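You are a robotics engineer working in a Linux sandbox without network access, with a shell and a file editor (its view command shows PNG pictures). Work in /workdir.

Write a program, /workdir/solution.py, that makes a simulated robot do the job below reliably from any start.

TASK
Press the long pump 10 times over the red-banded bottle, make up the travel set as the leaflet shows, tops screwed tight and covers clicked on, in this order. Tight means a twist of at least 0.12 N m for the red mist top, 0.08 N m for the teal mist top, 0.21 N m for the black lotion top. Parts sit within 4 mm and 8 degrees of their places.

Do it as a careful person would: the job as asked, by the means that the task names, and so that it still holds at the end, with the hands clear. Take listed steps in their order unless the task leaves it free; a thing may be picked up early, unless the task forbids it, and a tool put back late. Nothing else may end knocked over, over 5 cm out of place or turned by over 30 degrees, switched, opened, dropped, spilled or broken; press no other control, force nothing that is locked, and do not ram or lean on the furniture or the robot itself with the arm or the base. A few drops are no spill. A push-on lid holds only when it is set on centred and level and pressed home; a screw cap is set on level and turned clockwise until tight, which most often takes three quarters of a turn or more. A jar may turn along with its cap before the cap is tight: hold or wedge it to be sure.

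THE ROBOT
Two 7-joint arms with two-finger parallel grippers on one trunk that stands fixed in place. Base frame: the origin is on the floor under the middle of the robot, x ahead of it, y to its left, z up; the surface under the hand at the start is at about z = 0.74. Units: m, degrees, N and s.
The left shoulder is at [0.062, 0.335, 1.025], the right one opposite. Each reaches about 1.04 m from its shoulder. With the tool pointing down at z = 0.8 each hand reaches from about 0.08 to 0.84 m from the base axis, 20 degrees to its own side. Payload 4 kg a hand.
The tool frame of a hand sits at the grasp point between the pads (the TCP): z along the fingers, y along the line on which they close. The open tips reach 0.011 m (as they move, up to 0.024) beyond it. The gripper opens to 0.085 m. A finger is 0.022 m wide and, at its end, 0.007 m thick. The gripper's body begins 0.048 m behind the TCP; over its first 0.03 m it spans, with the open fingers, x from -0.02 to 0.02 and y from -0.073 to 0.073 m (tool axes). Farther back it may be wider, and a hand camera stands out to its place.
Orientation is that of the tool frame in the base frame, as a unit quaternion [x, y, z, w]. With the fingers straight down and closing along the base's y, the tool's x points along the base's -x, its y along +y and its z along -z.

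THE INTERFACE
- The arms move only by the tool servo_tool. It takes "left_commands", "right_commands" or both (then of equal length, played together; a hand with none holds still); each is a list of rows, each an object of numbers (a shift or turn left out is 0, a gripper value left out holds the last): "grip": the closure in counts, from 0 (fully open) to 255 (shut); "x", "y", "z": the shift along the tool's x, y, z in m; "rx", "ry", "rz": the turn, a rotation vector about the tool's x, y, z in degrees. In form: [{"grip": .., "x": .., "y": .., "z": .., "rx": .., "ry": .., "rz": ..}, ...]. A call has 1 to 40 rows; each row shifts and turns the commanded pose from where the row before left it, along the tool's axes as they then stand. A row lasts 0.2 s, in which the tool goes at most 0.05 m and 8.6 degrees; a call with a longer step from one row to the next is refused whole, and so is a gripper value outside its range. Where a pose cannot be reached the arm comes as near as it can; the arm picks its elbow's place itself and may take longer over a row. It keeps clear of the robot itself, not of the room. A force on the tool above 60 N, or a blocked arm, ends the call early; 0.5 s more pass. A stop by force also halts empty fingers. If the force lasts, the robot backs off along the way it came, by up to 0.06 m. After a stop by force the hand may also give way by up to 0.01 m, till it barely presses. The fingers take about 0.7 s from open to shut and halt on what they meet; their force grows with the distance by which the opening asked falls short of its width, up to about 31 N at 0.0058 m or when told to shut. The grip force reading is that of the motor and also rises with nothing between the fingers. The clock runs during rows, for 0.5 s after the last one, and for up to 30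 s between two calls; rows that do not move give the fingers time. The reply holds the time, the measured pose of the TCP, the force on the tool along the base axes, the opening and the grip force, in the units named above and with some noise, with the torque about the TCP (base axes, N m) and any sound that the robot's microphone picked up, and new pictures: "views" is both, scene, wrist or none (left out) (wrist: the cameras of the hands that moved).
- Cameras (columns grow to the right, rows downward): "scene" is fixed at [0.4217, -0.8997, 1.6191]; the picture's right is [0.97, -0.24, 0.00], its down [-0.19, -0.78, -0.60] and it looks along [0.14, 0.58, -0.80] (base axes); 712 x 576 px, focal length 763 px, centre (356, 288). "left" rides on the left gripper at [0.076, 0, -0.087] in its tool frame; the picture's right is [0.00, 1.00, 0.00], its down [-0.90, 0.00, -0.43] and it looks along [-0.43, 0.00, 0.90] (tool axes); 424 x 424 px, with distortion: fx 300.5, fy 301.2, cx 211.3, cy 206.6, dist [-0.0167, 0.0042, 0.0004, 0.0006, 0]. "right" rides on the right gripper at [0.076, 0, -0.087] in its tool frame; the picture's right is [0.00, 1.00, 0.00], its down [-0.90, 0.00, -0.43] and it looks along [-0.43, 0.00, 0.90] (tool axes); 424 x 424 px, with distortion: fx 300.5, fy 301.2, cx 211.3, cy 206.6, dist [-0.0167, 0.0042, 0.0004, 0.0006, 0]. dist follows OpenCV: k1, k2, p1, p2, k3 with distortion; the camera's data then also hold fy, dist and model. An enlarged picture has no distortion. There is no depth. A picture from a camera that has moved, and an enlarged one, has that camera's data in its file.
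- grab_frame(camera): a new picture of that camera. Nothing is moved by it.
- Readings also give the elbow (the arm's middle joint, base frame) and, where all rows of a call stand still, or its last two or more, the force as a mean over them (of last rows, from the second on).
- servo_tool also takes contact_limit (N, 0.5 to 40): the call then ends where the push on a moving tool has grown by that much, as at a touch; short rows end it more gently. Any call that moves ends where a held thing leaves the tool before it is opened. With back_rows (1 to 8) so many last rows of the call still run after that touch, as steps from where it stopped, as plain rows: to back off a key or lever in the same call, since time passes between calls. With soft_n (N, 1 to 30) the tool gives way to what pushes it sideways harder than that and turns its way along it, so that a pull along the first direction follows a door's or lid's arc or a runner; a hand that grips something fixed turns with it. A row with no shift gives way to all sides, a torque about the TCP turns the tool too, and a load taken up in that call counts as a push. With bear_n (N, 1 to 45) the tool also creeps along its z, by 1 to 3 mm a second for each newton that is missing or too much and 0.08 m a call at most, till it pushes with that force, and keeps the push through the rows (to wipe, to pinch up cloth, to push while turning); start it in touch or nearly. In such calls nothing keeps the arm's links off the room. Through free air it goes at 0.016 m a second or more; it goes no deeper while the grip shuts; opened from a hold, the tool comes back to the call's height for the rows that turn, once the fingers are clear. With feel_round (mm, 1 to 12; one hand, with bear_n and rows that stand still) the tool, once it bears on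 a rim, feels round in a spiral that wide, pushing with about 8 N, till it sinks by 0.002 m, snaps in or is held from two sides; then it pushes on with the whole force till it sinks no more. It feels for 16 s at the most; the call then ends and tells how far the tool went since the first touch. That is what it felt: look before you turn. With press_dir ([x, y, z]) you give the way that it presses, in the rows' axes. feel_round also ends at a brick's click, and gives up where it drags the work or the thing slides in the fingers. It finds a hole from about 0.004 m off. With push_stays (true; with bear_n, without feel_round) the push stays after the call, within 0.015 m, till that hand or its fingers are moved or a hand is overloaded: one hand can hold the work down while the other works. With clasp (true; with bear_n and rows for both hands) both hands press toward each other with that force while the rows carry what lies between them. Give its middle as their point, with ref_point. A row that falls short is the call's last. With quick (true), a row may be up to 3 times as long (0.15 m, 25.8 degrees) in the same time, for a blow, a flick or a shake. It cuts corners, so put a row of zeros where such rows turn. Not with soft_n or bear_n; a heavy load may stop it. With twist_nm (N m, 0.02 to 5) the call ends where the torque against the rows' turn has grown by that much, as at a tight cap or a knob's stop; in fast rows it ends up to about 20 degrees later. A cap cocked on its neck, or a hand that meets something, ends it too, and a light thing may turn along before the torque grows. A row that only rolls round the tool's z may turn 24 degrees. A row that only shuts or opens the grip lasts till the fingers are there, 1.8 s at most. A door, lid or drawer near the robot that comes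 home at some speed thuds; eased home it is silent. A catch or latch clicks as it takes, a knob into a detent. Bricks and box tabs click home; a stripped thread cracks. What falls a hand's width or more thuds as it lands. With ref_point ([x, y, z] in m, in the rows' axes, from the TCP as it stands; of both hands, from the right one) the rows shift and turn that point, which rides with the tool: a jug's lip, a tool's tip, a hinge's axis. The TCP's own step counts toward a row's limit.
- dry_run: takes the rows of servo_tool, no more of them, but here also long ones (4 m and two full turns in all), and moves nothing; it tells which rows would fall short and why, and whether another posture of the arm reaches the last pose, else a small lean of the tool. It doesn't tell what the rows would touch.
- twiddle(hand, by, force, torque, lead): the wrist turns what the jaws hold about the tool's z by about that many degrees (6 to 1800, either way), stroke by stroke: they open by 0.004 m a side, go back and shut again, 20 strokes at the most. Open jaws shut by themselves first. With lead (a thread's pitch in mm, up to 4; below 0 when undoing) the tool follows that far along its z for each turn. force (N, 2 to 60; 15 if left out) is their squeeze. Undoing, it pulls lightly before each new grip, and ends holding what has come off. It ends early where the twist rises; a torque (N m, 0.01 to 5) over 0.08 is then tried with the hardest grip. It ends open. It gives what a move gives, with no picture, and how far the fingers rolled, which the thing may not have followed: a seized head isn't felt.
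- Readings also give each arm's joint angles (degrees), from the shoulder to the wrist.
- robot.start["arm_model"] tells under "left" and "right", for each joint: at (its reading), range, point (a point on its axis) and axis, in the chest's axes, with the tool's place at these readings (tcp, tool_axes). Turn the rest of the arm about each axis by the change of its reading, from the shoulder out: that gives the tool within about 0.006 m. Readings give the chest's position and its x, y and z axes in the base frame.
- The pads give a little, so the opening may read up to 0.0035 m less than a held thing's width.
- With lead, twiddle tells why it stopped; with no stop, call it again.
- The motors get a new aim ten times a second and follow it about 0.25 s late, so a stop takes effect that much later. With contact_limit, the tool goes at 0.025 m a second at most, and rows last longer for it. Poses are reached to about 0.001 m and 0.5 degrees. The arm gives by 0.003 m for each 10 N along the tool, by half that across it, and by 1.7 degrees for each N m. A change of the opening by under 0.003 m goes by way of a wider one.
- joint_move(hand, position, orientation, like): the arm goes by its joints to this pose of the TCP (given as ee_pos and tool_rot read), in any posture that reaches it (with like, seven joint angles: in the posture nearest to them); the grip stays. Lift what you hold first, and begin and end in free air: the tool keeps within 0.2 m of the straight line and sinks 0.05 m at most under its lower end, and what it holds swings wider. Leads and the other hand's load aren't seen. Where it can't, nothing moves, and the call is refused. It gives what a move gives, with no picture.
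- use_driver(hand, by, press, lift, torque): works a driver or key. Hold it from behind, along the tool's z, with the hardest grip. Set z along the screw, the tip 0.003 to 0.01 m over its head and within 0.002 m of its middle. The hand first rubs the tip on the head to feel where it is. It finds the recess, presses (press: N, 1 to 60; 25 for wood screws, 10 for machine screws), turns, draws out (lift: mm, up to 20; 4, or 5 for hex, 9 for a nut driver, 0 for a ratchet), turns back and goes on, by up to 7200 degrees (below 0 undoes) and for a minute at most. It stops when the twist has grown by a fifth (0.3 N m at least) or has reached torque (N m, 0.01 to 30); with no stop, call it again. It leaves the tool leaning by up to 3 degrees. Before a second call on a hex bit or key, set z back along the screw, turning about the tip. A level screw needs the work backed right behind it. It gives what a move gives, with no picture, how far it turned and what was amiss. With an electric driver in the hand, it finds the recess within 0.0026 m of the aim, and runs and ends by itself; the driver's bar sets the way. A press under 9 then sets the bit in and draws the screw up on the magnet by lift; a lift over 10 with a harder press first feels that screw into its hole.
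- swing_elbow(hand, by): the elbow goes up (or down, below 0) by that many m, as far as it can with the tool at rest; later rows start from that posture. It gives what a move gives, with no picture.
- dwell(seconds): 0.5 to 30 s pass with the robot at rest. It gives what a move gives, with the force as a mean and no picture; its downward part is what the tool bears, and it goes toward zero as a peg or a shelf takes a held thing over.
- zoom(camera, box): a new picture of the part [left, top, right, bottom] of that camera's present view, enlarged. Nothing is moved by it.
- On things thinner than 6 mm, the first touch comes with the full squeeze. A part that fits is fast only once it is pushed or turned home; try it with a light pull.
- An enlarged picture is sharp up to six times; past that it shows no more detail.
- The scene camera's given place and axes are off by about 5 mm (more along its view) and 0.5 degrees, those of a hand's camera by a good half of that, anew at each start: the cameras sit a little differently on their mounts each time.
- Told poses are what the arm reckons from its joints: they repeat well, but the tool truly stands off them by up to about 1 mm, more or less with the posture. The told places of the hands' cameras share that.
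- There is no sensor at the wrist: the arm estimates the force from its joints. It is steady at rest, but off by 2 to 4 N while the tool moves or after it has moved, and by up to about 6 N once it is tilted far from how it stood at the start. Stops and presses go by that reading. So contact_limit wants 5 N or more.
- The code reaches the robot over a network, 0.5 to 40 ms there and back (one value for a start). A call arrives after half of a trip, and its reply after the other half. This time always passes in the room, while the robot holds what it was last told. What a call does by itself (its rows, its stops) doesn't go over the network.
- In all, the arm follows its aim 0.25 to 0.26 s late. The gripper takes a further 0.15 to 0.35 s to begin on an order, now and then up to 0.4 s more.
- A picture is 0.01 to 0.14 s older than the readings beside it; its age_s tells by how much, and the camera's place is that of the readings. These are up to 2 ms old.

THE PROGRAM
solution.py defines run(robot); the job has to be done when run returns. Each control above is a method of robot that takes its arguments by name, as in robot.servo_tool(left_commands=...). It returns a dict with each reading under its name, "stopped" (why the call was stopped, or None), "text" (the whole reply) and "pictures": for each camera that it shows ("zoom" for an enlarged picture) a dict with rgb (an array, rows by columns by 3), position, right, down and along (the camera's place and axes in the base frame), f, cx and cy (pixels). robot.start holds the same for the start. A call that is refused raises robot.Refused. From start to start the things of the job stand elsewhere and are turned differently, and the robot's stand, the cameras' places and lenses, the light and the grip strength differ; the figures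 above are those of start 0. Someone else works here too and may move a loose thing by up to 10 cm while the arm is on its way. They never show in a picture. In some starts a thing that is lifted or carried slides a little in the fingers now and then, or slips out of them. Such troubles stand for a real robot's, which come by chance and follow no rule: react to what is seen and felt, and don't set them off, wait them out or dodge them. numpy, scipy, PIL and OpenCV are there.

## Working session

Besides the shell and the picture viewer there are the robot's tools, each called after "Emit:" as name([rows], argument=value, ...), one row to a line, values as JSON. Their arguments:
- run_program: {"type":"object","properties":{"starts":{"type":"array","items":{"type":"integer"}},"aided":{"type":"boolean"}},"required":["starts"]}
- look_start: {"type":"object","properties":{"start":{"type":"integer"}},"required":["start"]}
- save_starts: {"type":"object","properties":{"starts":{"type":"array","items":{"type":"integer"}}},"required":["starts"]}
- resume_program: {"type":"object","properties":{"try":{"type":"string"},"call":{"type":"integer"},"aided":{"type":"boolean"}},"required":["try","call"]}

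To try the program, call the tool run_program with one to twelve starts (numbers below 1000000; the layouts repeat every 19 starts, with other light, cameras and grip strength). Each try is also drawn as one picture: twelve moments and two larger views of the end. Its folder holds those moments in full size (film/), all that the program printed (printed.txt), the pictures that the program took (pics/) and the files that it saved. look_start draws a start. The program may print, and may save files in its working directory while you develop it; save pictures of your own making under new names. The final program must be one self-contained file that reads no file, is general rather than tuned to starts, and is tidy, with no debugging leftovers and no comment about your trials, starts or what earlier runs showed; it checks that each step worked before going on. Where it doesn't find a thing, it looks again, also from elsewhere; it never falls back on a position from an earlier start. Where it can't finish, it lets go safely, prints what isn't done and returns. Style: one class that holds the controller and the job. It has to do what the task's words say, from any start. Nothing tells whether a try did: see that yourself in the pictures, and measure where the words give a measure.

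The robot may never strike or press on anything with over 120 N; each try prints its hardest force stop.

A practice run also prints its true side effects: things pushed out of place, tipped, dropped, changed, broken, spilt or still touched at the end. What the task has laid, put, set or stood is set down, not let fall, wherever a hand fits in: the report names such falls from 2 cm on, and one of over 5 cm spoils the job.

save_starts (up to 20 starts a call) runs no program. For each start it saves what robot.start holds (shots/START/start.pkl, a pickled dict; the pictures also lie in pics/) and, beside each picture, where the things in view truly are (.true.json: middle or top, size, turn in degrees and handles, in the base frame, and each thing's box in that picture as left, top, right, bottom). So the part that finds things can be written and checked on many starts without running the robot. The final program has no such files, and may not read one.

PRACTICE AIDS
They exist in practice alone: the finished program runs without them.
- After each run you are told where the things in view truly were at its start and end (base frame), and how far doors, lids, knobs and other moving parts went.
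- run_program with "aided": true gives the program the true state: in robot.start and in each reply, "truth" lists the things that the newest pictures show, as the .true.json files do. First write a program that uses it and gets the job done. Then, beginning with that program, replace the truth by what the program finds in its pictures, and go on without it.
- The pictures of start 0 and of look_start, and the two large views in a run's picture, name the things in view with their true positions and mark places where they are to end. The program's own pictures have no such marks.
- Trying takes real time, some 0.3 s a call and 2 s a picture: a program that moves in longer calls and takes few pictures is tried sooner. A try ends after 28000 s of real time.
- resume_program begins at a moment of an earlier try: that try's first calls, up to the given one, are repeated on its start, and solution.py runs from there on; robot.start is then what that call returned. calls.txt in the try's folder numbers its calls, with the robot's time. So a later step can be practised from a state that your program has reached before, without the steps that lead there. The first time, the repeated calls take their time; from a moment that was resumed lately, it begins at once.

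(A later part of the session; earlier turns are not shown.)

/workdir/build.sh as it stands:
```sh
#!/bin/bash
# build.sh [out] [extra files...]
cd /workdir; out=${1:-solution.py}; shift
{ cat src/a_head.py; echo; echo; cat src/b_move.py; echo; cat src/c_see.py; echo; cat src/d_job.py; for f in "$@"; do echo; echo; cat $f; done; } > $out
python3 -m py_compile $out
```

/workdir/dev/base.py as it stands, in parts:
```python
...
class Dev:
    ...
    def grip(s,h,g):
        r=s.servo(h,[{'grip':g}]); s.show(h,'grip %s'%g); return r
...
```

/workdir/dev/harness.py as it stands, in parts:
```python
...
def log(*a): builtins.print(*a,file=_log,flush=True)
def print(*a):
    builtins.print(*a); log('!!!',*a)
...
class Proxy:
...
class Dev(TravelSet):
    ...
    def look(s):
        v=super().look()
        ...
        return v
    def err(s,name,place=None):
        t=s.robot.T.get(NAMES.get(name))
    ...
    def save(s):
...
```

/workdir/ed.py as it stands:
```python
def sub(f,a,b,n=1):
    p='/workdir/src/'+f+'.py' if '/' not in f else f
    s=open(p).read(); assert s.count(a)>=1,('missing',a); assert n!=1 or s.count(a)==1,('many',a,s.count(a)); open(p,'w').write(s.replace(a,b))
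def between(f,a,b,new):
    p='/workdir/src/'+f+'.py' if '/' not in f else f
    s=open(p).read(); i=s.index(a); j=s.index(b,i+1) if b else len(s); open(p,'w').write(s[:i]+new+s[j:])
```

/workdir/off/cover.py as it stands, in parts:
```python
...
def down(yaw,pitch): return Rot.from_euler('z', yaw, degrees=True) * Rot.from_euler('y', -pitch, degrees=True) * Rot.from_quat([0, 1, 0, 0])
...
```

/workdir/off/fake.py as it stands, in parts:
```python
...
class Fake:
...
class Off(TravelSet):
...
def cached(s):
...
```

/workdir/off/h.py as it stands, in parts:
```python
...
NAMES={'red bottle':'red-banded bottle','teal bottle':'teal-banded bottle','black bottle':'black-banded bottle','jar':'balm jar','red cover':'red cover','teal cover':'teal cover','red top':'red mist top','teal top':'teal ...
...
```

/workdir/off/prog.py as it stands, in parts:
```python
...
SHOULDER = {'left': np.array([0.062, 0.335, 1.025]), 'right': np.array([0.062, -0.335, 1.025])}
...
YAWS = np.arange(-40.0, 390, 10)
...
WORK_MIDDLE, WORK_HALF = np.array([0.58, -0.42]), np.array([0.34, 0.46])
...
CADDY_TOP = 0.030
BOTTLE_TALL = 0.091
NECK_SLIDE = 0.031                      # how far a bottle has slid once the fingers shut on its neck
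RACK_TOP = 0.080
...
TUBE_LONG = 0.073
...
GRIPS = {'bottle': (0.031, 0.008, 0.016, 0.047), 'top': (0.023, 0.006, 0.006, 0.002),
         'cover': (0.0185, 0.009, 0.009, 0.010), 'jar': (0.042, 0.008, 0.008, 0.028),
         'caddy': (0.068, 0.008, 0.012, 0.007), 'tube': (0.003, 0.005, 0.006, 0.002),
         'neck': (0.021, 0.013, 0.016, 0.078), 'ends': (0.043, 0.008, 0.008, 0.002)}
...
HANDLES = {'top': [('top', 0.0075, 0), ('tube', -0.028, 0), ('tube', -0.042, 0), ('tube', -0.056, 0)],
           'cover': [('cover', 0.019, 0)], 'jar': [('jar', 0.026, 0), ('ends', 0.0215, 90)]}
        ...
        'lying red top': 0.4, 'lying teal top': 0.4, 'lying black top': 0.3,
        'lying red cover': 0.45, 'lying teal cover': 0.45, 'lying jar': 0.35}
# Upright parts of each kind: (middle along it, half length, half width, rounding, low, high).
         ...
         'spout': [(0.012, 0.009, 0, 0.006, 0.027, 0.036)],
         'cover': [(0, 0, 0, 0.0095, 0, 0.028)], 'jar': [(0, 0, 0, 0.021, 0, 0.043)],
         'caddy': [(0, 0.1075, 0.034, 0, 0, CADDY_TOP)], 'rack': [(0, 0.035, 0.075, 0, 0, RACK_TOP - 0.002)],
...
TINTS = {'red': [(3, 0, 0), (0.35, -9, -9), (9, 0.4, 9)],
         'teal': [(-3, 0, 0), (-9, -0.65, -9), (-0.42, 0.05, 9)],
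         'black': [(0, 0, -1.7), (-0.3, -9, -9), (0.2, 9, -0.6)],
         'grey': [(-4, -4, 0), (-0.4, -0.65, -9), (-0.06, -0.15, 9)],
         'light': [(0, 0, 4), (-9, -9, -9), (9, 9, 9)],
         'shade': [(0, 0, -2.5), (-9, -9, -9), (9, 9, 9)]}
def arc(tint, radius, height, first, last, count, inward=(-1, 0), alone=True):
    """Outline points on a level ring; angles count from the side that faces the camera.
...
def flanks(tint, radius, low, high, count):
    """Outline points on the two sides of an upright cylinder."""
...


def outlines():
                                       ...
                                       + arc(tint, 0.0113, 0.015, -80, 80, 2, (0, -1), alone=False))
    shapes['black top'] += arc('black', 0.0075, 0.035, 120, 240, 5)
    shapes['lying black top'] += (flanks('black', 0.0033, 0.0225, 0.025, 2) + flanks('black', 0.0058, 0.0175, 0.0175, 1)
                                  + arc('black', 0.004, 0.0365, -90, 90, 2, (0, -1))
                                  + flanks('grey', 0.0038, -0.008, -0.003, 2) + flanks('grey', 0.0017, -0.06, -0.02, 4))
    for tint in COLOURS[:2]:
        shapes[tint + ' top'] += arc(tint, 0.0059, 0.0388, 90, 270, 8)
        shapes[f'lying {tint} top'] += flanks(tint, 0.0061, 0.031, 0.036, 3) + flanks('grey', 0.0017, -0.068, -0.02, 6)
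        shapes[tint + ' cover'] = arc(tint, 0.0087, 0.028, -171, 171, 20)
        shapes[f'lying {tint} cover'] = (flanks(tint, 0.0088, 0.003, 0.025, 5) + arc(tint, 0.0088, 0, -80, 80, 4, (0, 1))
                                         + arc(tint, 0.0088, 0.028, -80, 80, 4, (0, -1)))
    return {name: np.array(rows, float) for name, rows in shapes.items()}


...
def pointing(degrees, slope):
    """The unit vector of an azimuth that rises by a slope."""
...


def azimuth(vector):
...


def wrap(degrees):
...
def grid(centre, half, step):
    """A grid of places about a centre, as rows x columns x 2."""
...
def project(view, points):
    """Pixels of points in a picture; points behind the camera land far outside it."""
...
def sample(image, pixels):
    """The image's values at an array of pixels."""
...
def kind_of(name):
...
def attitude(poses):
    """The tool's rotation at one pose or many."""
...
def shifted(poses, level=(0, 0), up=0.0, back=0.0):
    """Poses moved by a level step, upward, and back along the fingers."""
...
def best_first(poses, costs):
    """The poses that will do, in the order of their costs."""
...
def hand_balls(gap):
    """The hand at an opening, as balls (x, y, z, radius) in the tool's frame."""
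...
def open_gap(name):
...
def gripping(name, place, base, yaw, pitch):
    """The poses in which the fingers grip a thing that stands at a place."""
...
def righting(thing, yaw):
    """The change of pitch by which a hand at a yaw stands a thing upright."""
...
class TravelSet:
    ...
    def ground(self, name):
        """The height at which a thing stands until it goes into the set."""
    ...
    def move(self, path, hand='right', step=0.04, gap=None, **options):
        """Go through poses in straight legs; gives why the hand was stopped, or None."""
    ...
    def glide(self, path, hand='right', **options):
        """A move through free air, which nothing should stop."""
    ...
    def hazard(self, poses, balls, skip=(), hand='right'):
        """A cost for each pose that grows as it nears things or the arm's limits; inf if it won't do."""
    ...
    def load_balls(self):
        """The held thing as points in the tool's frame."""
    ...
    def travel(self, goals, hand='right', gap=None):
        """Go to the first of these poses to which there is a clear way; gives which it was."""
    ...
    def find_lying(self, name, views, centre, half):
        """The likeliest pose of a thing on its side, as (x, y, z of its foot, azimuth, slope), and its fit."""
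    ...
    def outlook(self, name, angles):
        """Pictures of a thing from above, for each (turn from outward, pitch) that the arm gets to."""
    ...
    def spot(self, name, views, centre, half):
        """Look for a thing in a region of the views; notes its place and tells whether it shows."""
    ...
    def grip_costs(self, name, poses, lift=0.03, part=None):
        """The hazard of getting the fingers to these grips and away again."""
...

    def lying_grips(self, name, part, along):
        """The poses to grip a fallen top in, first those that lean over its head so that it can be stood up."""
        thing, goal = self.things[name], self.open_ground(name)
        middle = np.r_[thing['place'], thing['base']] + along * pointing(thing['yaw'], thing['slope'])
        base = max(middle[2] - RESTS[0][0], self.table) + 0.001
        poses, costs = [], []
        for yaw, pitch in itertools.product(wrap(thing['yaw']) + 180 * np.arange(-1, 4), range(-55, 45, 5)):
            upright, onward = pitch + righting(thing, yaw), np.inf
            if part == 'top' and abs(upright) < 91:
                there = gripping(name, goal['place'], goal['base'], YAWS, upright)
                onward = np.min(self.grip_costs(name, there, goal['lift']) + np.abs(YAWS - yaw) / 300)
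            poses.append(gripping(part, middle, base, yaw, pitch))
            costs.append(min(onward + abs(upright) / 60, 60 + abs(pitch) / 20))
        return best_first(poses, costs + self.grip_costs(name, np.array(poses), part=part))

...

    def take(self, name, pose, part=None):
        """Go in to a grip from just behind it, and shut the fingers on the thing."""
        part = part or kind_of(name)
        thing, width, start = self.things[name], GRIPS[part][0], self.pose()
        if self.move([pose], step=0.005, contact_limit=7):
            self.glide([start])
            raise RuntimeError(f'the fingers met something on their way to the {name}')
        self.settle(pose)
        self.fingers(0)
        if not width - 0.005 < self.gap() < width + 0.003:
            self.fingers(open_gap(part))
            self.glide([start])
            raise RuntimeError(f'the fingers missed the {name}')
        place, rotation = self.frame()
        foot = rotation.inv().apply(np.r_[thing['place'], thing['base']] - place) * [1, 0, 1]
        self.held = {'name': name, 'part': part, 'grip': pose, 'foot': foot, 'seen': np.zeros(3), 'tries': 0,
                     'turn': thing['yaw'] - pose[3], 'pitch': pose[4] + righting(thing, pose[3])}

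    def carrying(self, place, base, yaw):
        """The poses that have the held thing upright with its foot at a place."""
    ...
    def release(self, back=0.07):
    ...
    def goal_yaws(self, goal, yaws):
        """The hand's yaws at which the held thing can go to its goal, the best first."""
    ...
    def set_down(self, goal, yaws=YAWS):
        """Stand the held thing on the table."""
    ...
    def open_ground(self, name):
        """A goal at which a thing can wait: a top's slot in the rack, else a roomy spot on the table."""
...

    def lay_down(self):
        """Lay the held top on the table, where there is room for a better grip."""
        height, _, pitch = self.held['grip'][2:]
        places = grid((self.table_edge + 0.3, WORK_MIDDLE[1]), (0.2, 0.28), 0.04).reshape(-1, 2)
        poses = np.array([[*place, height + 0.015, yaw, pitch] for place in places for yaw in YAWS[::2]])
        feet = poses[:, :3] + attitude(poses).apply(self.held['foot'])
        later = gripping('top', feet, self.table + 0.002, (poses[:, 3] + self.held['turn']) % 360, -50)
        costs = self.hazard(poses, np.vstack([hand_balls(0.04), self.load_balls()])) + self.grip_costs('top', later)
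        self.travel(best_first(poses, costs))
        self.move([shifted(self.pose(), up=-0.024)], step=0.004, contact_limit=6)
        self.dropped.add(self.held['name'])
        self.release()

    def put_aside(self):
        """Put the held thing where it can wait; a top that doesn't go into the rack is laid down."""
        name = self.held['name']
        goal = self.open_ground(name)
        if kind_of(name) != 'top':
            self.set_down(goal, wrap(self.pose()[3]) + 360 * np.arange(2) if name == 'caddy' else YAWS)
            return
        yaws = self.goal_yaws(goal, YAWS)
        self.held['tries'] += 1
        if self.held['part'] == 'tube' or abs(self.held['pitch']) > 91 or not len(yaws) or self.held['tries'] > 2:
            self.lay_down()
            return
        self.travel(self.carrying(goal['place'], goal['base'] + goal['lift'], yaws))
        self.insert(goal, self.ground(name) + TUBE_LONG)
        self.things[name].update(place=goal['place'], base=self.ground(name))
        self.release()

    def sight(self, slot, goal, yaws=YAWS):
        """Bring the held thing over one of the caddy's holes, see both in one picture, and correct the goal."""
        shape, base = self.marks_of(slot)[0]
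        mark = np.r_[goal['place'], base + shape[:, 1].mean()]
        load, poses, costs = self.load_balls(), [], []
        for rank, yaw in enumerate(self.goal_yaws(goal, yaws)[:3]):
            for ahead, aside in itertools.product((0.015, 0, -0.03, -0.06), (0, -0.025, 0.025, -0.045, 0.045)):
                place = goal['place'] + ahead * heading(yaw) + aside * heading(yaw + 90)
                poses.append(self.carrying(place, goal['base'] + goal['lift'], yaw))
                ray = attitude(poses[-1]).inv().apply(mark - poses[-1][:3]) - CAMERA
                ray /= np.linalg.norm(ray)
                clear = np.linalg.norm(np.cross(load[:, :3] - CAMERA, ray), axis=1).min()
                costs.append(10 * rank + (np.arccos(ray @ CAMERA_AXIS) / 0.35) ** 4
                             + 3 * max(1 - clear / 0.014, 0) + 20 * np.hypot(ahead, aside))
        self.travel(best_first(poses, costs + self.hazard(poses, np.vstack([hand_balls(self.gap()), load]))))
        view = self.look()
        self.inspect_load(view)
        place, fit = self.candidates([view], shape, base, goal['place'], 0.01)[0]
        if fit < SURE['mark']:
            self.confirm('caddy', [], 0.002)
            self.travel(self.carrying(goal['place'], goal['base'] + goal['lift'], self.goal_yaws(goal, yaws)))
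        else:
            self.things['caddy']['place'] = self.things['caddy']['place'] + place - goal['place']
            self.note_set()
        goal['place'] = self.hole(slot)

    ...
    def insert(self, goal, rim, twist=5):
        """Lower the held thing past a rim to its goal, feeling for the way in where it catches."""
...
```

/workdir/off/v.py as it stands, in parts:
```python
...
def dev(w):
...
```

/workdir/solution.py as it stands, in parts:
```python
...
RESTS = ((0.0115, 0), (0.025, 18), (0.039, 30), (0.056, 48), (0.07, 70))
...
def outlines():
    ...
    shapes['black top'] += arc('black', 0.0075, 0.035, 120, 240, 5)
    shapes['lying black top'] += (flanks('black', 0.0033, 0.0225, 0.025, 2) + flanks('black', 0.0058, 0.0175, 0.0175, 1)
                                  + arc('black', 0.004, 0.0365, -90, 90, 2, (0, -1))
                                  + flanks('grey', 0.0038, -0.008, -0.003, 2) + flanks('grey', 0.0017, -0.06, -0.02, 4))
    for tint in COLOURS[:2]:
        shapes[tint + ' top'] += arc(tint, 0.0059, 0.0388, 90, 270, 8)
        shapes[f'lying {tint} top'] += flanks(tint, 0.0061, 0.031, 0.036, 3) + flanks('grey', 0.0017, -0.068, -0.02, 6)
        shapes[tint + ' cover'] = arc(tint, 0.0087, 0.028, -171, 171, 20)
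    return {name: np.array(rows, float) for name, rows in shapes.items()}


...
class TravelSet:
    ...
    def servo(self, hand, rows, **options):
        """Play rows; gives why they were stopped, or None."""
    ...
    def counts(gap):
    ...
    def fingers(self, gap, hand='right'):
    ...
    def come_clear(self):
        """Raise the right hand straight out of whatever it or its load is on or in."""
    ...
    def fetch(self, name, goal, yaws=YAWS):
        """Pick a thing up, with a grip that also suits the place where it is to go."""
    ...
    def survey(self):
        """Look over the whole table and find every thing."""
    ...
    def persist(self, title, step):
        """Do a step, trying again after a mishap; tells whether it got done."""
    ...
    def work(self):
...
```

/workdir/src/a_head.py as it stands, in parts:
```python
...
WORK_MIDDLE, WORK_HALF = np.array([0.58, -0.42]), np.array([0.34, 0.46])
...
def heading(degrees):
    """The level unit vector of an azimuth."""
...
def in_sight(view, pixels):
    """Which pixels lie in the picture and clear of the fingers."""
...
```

View /workdir/v/a.png

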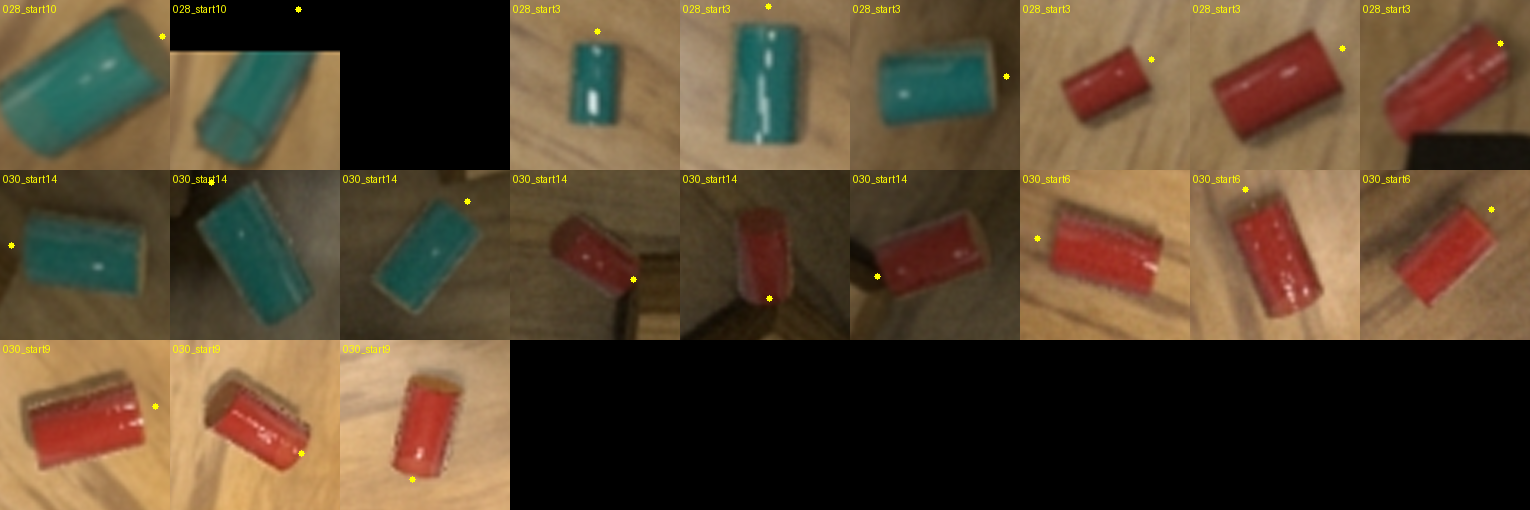

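```bash
cd /workdir; export PYTHONPATH=$PYTHONPATH:off OMP_NUM_THREADS=1; python3 - <<'E'
from ed import *
sub('a_head',"'lying red cover': 0.45, 'lying teal cover': 0.45,","'lying red cover': 0.28, 'lying teal cover': 0.28,")
sub('a_head',"""        shapes[f'lying {tint} cover'] = (flanks(tint, 0.0088, 0.003, 0.025, 5) + arc(tint, 0.0088, 0, -80, 80, 4, (0, 1))
                                         + arc(tint, 0.0088, 0.028, -80, 80, 4, (0, -1)))
""","""        shapes[f'lying {tint} cover'] = (arc(tint, 0.009, 0, -80, 80, 4, (0, 1)) + flanks(tint, 0.0088, 0.003, 0.025, 5)
                                         + arc(tint, 0.009, COVER_TALL, -80, 80, 4, (0, -1)))
""")
sub('a_head',"arc(tint, 0.0087, 0.028, -171","arc(tint, 0.0087, COVER_TALL, -171")
sub('a_head',"'cover': [(0, 0, 0, 0.0095, 0, 0.028)]","'cover': [(0, 0, 0, 0.0095, 0, COVER_TALL)]")
sub('a_head',"BOTTLE_TALL = 0.091\n","BOTTLE_TALL, COVER_TALL = 0.091, 0.028\n")
between('d_job',"    def lying_grips(","    def take(",'''    def lying_grips(self, name, part, along, turn):
        """The poses to grip a fallen thing in, first those that lean over its head so that it can be stood up."""
        thing, goal = self.things[name], self.open_ground(name)
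        middle = np.r_[thing['place'], thing['base']] + along * pointing(thing['yaw'], thing['slope'])
        base = max(middle[2] - 0.0085, self.table + 0.003) - GRIPS[part][3]
        poses, costs = [], []
        for yaw, pitch in itertools.product(wrap(thing['yaw'] + turn) + 180 * np.arange(-1, 4), range(-55, 45, 5)):
            upright, onward = pitch + righting(thing, yaw), np.inf
            if part == kind_of(name) and abs(upright) < 91:
                there = gripping(name, goal['place'], goal['base'], YAWS, upright)
                onward = np.min(self.grip_costs(name, there, goal['lift']) + np.abs(YAWS - yaw) / 300)
            poses.append(gripping(part, middle, base, yaw, pitch))
            costs.append(min(onward + abs(upright) / 60, 60 + abs(pitch) / 20))
        return best_first(poses, costs + self.grip_costs(name, np.array(poses), part=part))

    def tell_ends(self, name):
        """See which end of a fallen cover is its foot: the shut end mirrors the table, the open one keeps its tint."""
        cover = self.things[name]
        outward = azimuth(cover['place'] - SHOULDER['right'][:2])
        views = self.outlook(name, [((cover['yaw'] - outward - 20) % 180 + 20, 20)])
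        if not views:
            raise RuntimeError(f'the ends of the {name} do not show')
        axis = COVER_TALL * pointing(cover['yaw'], 0)
        ends = np.r_[cover['place'], cover['base']] + np.outer([0, 1], axis)
        near = np.linalg.norm(ends - views[0]['place'], axis=1).argmin()
        spots = np.array([ends[near], ends.mean(0)])[:, None] + np.c_[np.zeros((5, 2)), np.linspace(-0.004, 0.004, 5)]
        end, side = (sample(views[0]['image'], project(views[0], spots)) @ TINTS[name.split()[0]][0]).mean(1)
        if (end < 0.45 * side) == (near == 0):
            cover.update(place=ends[1, :2], yaw=cover['yaw'] + 180)

    def gather(self, name):
        """Pick up a fallen thing, by another part if there is no room for the fingers where it is best held."""
        views = self.outlook(name, ((40, 25), (110, 10), (190, -25)))
        if not (views and self.spot(name, views, self.things[name]['place'], 0.03)):
            raise RuntimeError(f'the {name} does not show from nearby')
        if kind_of(name) == 'cover':
            self.tell_ends(name)
        for part, along, turn in HANDLES[kind_of(name)]:
            poses = self.lying_grips(name, part, along, turn)
            with contextlib.suppress(RuntimeError):
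                pose = poses[self.travel(shifted(poses, back=0.05), gap=open_gap(part))]
                self.take(name, pose, part)
                break
        else:
            raise RuntimeError(f'the fingers do not get at the {name}')
        self.glide([shifted(pose, up=0.03)], step=0.01)

''')
between('d_job',"    def lay_down(","    def sight(",'''    def lay_down(self):
        """Lay the held thing on the table as it lay, where there is room for a better grip."""
        name, (height, _, pitch) = self.held['name'], self.held['grip'][2:]
        places = grid((self.table_edge + 0.3, WORK_MIDDLE[1]), (0.2, 0.28), 0.04).reshape(-1, 2)
        poses = np.array([[*place, height + 0.015, yaw, pitch] for place in places for yaw in YAWS[::2]])
        feet = poses[:, :3] + attitude(poses).apply(self.held['foot'])
        later = gripping('top', feet, self.table + 0.002, (poses[:, 3] + self.held['turn']) % 360, -50)
        costs = self.hazard(poses, np.vstack([hand_balls(open_gap(name)), self.load_balls()]))
        self.travel(best_first(poses, costs + self.grip_costs(name, later)))
        self.move([shifted(self.pose(), up=-0.024)], step=0.004, contact_limit=6)
        self.dropped.add(name)
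        self.release()

    def put_aside(self):
        """Put the held thing where it can wait; a top or a fallen thing that cannot be stood there is laid down."""
        name, kind = self.held['name'], kind_of(self.held['name'])
        goal = self.open_ground(name)
        yaws = wrap(self.pose()[3]) + 360 * np.arange(2) if name == 'caddy' else YAWS
        self.held['tries'] += 1
        awkward = self.held['part'] != kind or abs(self.held['pitch']) > 91 or not len(self.goal_yaws(goal, yaws))
        if (kind == 'top' or name in self.dropped) and (awkward or self.held['tries'] > 2):
            self.lay_down()
        elif kind == 'top':
            self.travel(self.carrying(goal['place'], goal['base'] + goal['lift'], self.goal_yaws(goal, yaws)))
            self.insert(goal, self.ground(name) + TUBE_LONG)
            self.things[name].update(place=goal['place'], base=self.ground(name))
            self.release()
        else:
            self.set_down(goal, yaws)

''')
E
sed -n '/def retrieve/,/def lying_grips/p' src/d_job.py; ./build.sh off/prog.py; awk 'length>120' off/prog.py
```

```text
    def retrieve(self, name):
        """Find a thing that has slipped out of the fingers, and stand it up if it lies on its side."""
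        for _ in range(4):
            if self.held:
                self.put_aside()
            self.search(name)
            if not self.lies(name):
                if name == 'black top':
                    self.see_lotion_spout()
                self.dropped.remove(name)
                return
            self.gather(name)
        raise RuntimeError(f'the {name} could not be stood up')

    def lying_grips(self, name, part, along, turn):
```

```bash
cd /workdir; export PYTHONPATH=$PYTHONPATH:off OMP_NUM_THREADS=1; cat > off/q2.py <<'E'
from v import *
for d in sorted(glob.glob('runs/027_*'))[:8]:
    V=views(d[5:]); out=[]
    for title,k in (('turning the lotion spout',3),('looking over the table',11)):
        W=[dict(w,mount=V[12]['mount'],table=V[12]['table']) for w in V if w['title']==title][:k]
        if len(W)<k: continue
        t=dev(W[0])[0]; vs=[dev(w)[1] for w in W]
        T={}; [T.update(w['truth']) for w in W]
        for n in ('red cover','teal cover','jar'):
            c,h=(t.things['caddy']['place'],0.14) if k==3 else (WORK_MIDDLE,WORK_HALF)
            p,f=t.find_lying(n,vs,c,h); mid=p[:3]+0.014*pointing(p[3],0)
            near=min(T,key=lambda m:np.linalg.norm(mid[:2]-T[m]['centre'][:2]))
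            out.append('%.2f %s %.0f'%(f,near[:14],1000*np.linalg.norm(mid[:2]-T[near]['centre'][:2])))
    print(d[5:],' | '.join(out))
E
time python3 off/q2.py
```

```text
027_start38 0.15 teal-banded bo 39 | 0.23 black-banded b 66 | 0.13 teal-banded bo 17 | 0.42 red arcade but 21 | 0.31 teal cover 7 | 0.55 balm jar 9
027_start47 0.20 red cover 4 | 0.24 black lotion p 64 | 0.13 teal-banded bo 19 | 0.45 red arcade but 64 | 0.35 teal cover 6 | 0.53 balm jar 10
027_start49 0.44 red arcade but 20 | 0.29 teal cover 7 | 0.43 black-banded b 130
027_start50 0.17 bamboo caddy 21 | 0.24 black lotion p 61 | 0.13 black lotion p 29 | 0.43 red arcade but 11 | 0.28 black lotion t 33 | 0.37 balm jar 7
027_start51 0.16 bamboo caddy 6 | 0.23 black lotion p 59 | 0.10 teal-banded bo 17 | 0.41 red arcade but 12 | 0.28 red mist top 63 | 0.42 balm jar 9
027_start52 0.19 red-banded bot 88 | 0.24 black lotion p 76 | 0.20 blue arcade bu 15 | 0.40 red arcade but 13 | 0.22 teal-banded bo 36 | 0.41 travel set lea 113
027_start53 0.42 red arcade but 14 | 0.27 teal-banded bo 48 | 0.43 teal mist top 221
027_start54 0.16 bamboo caddy 8 | 0.24 black lotion p 57 | 0.15 black lotion p 40 | 0.41 red arcade but 65 | 0.30 teal cover 7 | 0.55 balm jar 9
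real	2m29.693s
user	2m29.380s
sys	0m1.838s
```

```bash
cd /workdir; export PYTHONPATH=$PYTHONPATH:off OMP_NUM_THREADS=1; cat > off/q2.py <<'E'
from v import *
S=[]
for d in sorted(glob.glob('runs/028_*')+glob.glob('runs/030_*')):
    V=views(d[5:])
    for n in ('teal cover','red cover'):
        G={}
        for i,w in enumerate(V):
            T=w['truth'].get(NAMES[n])
            if T and T['tilt']==90 and not w['held']:
                t,v=dev(w); u=project(v,np.array(T['centre']))
                if in_sight(v,u) and np.linalg.norm(v['place']-T['centre'])<0.36: G.setdefault((tuple(T['centre']),T['yaw']),[]).append((w,v,T))
        for key,g in G.items():
            if len(g)>2: S.append((True,n,dev(g[0][0])[0],[x[1] for x in g[:3]],np.array(key[0][:2]),0.02))
for d in sorted(glob.glob('runs/027_*'))[:4]:
    V=views(d[5:]); W=[dict(w,mount=V[12]['mount'],table=V[12]['table']) for w in V[:11]]; t=dev(W[0])[0]; vs=[dev(w)[1] for w in W]
    S.append((False,'red cover',t,vs,np.array([.58,-.03]),0.07)); S.append((False,'teal cover',t,vs,np.array([.6,-.25]),0.12))
def variants(tint):
    yield 'old',arc(tint,0.009,0,-80,80,4,(0,1))+flanks(tint,0.0088,0.003,0.025,5)+arc(tint,0.009,0.028,-80,80,4,(0,-1))
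    for r in (0.0088,0.008):
        yield 'flank%g'%r,flanks(tint,r,0.002,0.026,6)
        yield 'f+mid%g'%r,flanks(tint,r,0.002,0.026,7)+arc(tint,0.009,0,-30,30,2,(0,1),alone=False)+arc(tint,0.009,0.028,-30,30,2,(0,-1),alone=False)
        yield 'f+side%g'%r,flanks(tint,r,0.002,0.026,7)+arc(tint,0.007,0.0005,-75,75,2,(0,1))+arc(tint,0.007,0.0275,-75,75,2,(0,-1))
names=[k for k,_ in variants('red')]
for k in names:
    out={True:[],False:[]};E=[]
    for true,n,t,vs,c,h in S:
        t.shapes['lying '+n]=np.array(dict(variants(n.split()[0]))[k],float); p,f=t.find_lying(n,vs,c,h); out[true].append(f)
        if true: E.append(1000*np.linalg.norm(p[:2]+0.014*heading(p[3])-c))
    print(k,np.round(out[True],2),np.round(E,1),np.round(out[False],2))
E
time python3 off/q2.py
```

```text
old [0.48 0.46 0.47 0.36 0.43 0.41] [1.5 1.8 1.8 2.  1.4 1.4] [0.4  0.31 0.45 0.35 0.44 0.29 0.43 0.28]
flank0.0088 [0.73 0.76 0.75 0.63 0.69 0.6 ] [1.4 2.9 1.5 2.  1.1 2.2] [0.59 0.6  0.58 0.64 0.59 0.49 0.55 0.48]
f+mid0.0088 [0.77 0.77 0.77 0.61 0.67 0.62] [1.4 2.9 1.5 2.  1.2 1.9] [0.39 0.44 0.45 0.51 0.4  0.39 0.38 0.39]
f+side0.0088 [0.75 0.74 0.73 0.52 0.66 0.55] [1.3 2.5 1.6 2.  1.1 1.8] [0.5  0.48 0.49 0.52 0.5  0.41 0.46 0.38]
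flank0.008 [0.91 0.88 0.86 0.82 0.83 0.82] [1.5 2.8 1.4 2.2 0.9 1.7] [0.51 0.74 0.49 0.75 0.5  0.69 0.44 0.62]
f+mid0.008 [0.92 0.86 0.86 0.72 0.81 0.81] [1.6 2.8 1.7 2.1 1.4 1.6] [0.36 0.56 0.39 0.59 0.35 0.51 0.34 0.5 ]
f+side0.008 [0.88 0.81 0.82 0.62 0.77 0.71] [1.6 2.5 1.6 2.1 1.  1.5] [0.45 0.56 0.43 0.59 0.43 0.52 0.39 0.49]
real	0m57.242s
user	0m56.771s
sys	0m0.809s
```

```bash
cd /workdir; export PYTHONPATH=$PYTHONPATH:off OMP_NUM_THREADS=1; python3 - <<'E'
from ed import *
between('a_head',"        shapes[f'lying {tint} cover']","    return {name: np.array(rows","""        shapes[f'lying {tint} cover'] = (flanks(tint, 0.008, 0.002, 0.026, 7)
                                         + arc(tint, 0.009, 0, -30, 30, 2, (0, 1), alone=False)
                                         + arc(tint, 0.009, COVER_TALL, -30, 30, 2, (0, -1), alone=False))
""")
sub('a_head',"'lying red cover': 0.28, 'lying teal cover': 0.28, 'lying jar': 0.35","'lying red cover': 0.6, 'lying teal cover': 0.6, 'lying jar': 0.42")
E
cat > dev/drop5.py <<'E'
class Dev5(Dev):
    def find_lying(s,name,views,centre,half):
        p,f=super().find_lying(name,views,centre,half); T=s.robot.T.get(NAMES[name],{})
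        c=p[:3]+{'top':-0.026,'jar':0.0215,'cover':0.014}[kind_of(name)]*pointing(p[3],p[4])
        log('    lying',len(views),'fit %.2f'%f,p,'err',((c-T.get('centre',0))*1000).round(1),'tilt',T.get('tilt',0),'age',s.robot.n-s.robot.seen.get(T.get('name'),0)); return p,f
    def unwind(s):
        log('    unwind'); super().unwind()
    def tell_ends(s,name):
        y=s.things[name]['yaw']; super().tell_ends(name); log('    ENDS flipped',y!=s.things[name]['yaw'])
    def lay_down(s):
        log('    LAY DOWN',s.held['part'],s.held['pitch'],s.held['tries']); super().lay_down()
    def take(s,name,pose,part=None):
        log('    TAKE',name,part,pose); super().take(name,pose,part)
def begin(robot):
    job=Dev5(Proxy(robot,0)); job.robot.job=job; return job
def run(robot):
    job=begin(robot)
    red=job.robot.T['red-banded bottle']['centre']
    if any(np.linalg.norm(np.subtract(red[:2],p))<0.003 for p in FULL):
        try: job.work()
        finally: job.save()
        return
    job.title='survey'; job.survey(); rng=np.random.default_rng(SEED+int(abs(robot.start['right_ee_pos'][0])*1e4))
    for name in ['jar','red cover','teal cover']:
        try:
            job.title='drop '+name; log('==',job.title)
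            home=job.open_ground(name)
            if not job.persist('first fetch',lambda:job.fetch(name,home)): break
            p0=job.things[name]['place']; aim=np.array([0.5,-0.38])+rng.uniform(-.08,.08,2)
            d=(aim-p0)/np.linalg.norm(aim-p0); far=rng.uniform(0.0,0.15); yaw=job.pose()[3]
            P=np.vstack([job.carrying(p0+far*d,job.table+h,yaw+np.array([0,20,-20.])) for h in (0.06,0.09,0.12)])
            lean=-55*np.sign(P[0,4]+1); Q=P.copy(); P[:,4]+=lean; Q[:,4]-=0.7*lean
            job.travel(np.vstack([P[:6],Q[:3],P[6:7]]))
            rows=job.rows('right',[shifted(job.pose(),0.04*d)],0.008,8); rows[0]['grip']=job.counts(open_gap(name))
            job.servo('right',rows); job.servo('right',[{}]*12); job.look(); log('DROP',name,'far %.2f'%far,job.err(name))
            try: job.fingers(0)
            except RuntimeError as e: log(e)
            job.title='recover '+name; log('==',job.title)
            ok=job.persist(job.title,lambda:job.fetch(name,job.open_ground(name)))
            log('RECOVERED',name,ok,job.err(name))
            if job.held:
                job.title='back '+name; job.persist(job.title,lambda:job.held and job.put_aside()); job.look(); log('BACK',job.err(name))
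        except Exception: log(traceback.format_exc()); job.held=None; job.come_clear()
        job.save()
    print('done')
SEED=1
FULL=[(0.555,-0.488),(0.666,-0.559)]
E
python3 - <<'E'
# smoke test with the fake robot: lying jar and cover
from dbg import *
import copy
for s,name in (('0','jar'),('4','red cover'),('0','teal cover')):
    state,pose=cached(s); f=Fake(pose); j=Off(f); f.job=j; j.__dict__.update(copy.deepcopy(state)); j.notes=['']; j.title='x'
    j.things[name]={'place':np.array([.45,-.3]),'base':j.table+RESTS[kind_of(name)][0][0],'yaw':40.,'slope':0.}
    for part,along,turn in HANDLES[kind_of(name)]: print(name,part,j.lying_grips(name,part,along,turn)[:3])
E
./build.sh solution.py dev/harness.py dev/drop5.py
```

```text
jar jar []
jar ends []
red cover cover [[  0.4721  -0.2814   0.77   220.      40.    ]
 [  0.4713  -0.2821   0.7705 220.      35.    ]
 [  0.4729  -0.2808   0.7693  40.     -45.    ]]
teal cover cover []
```

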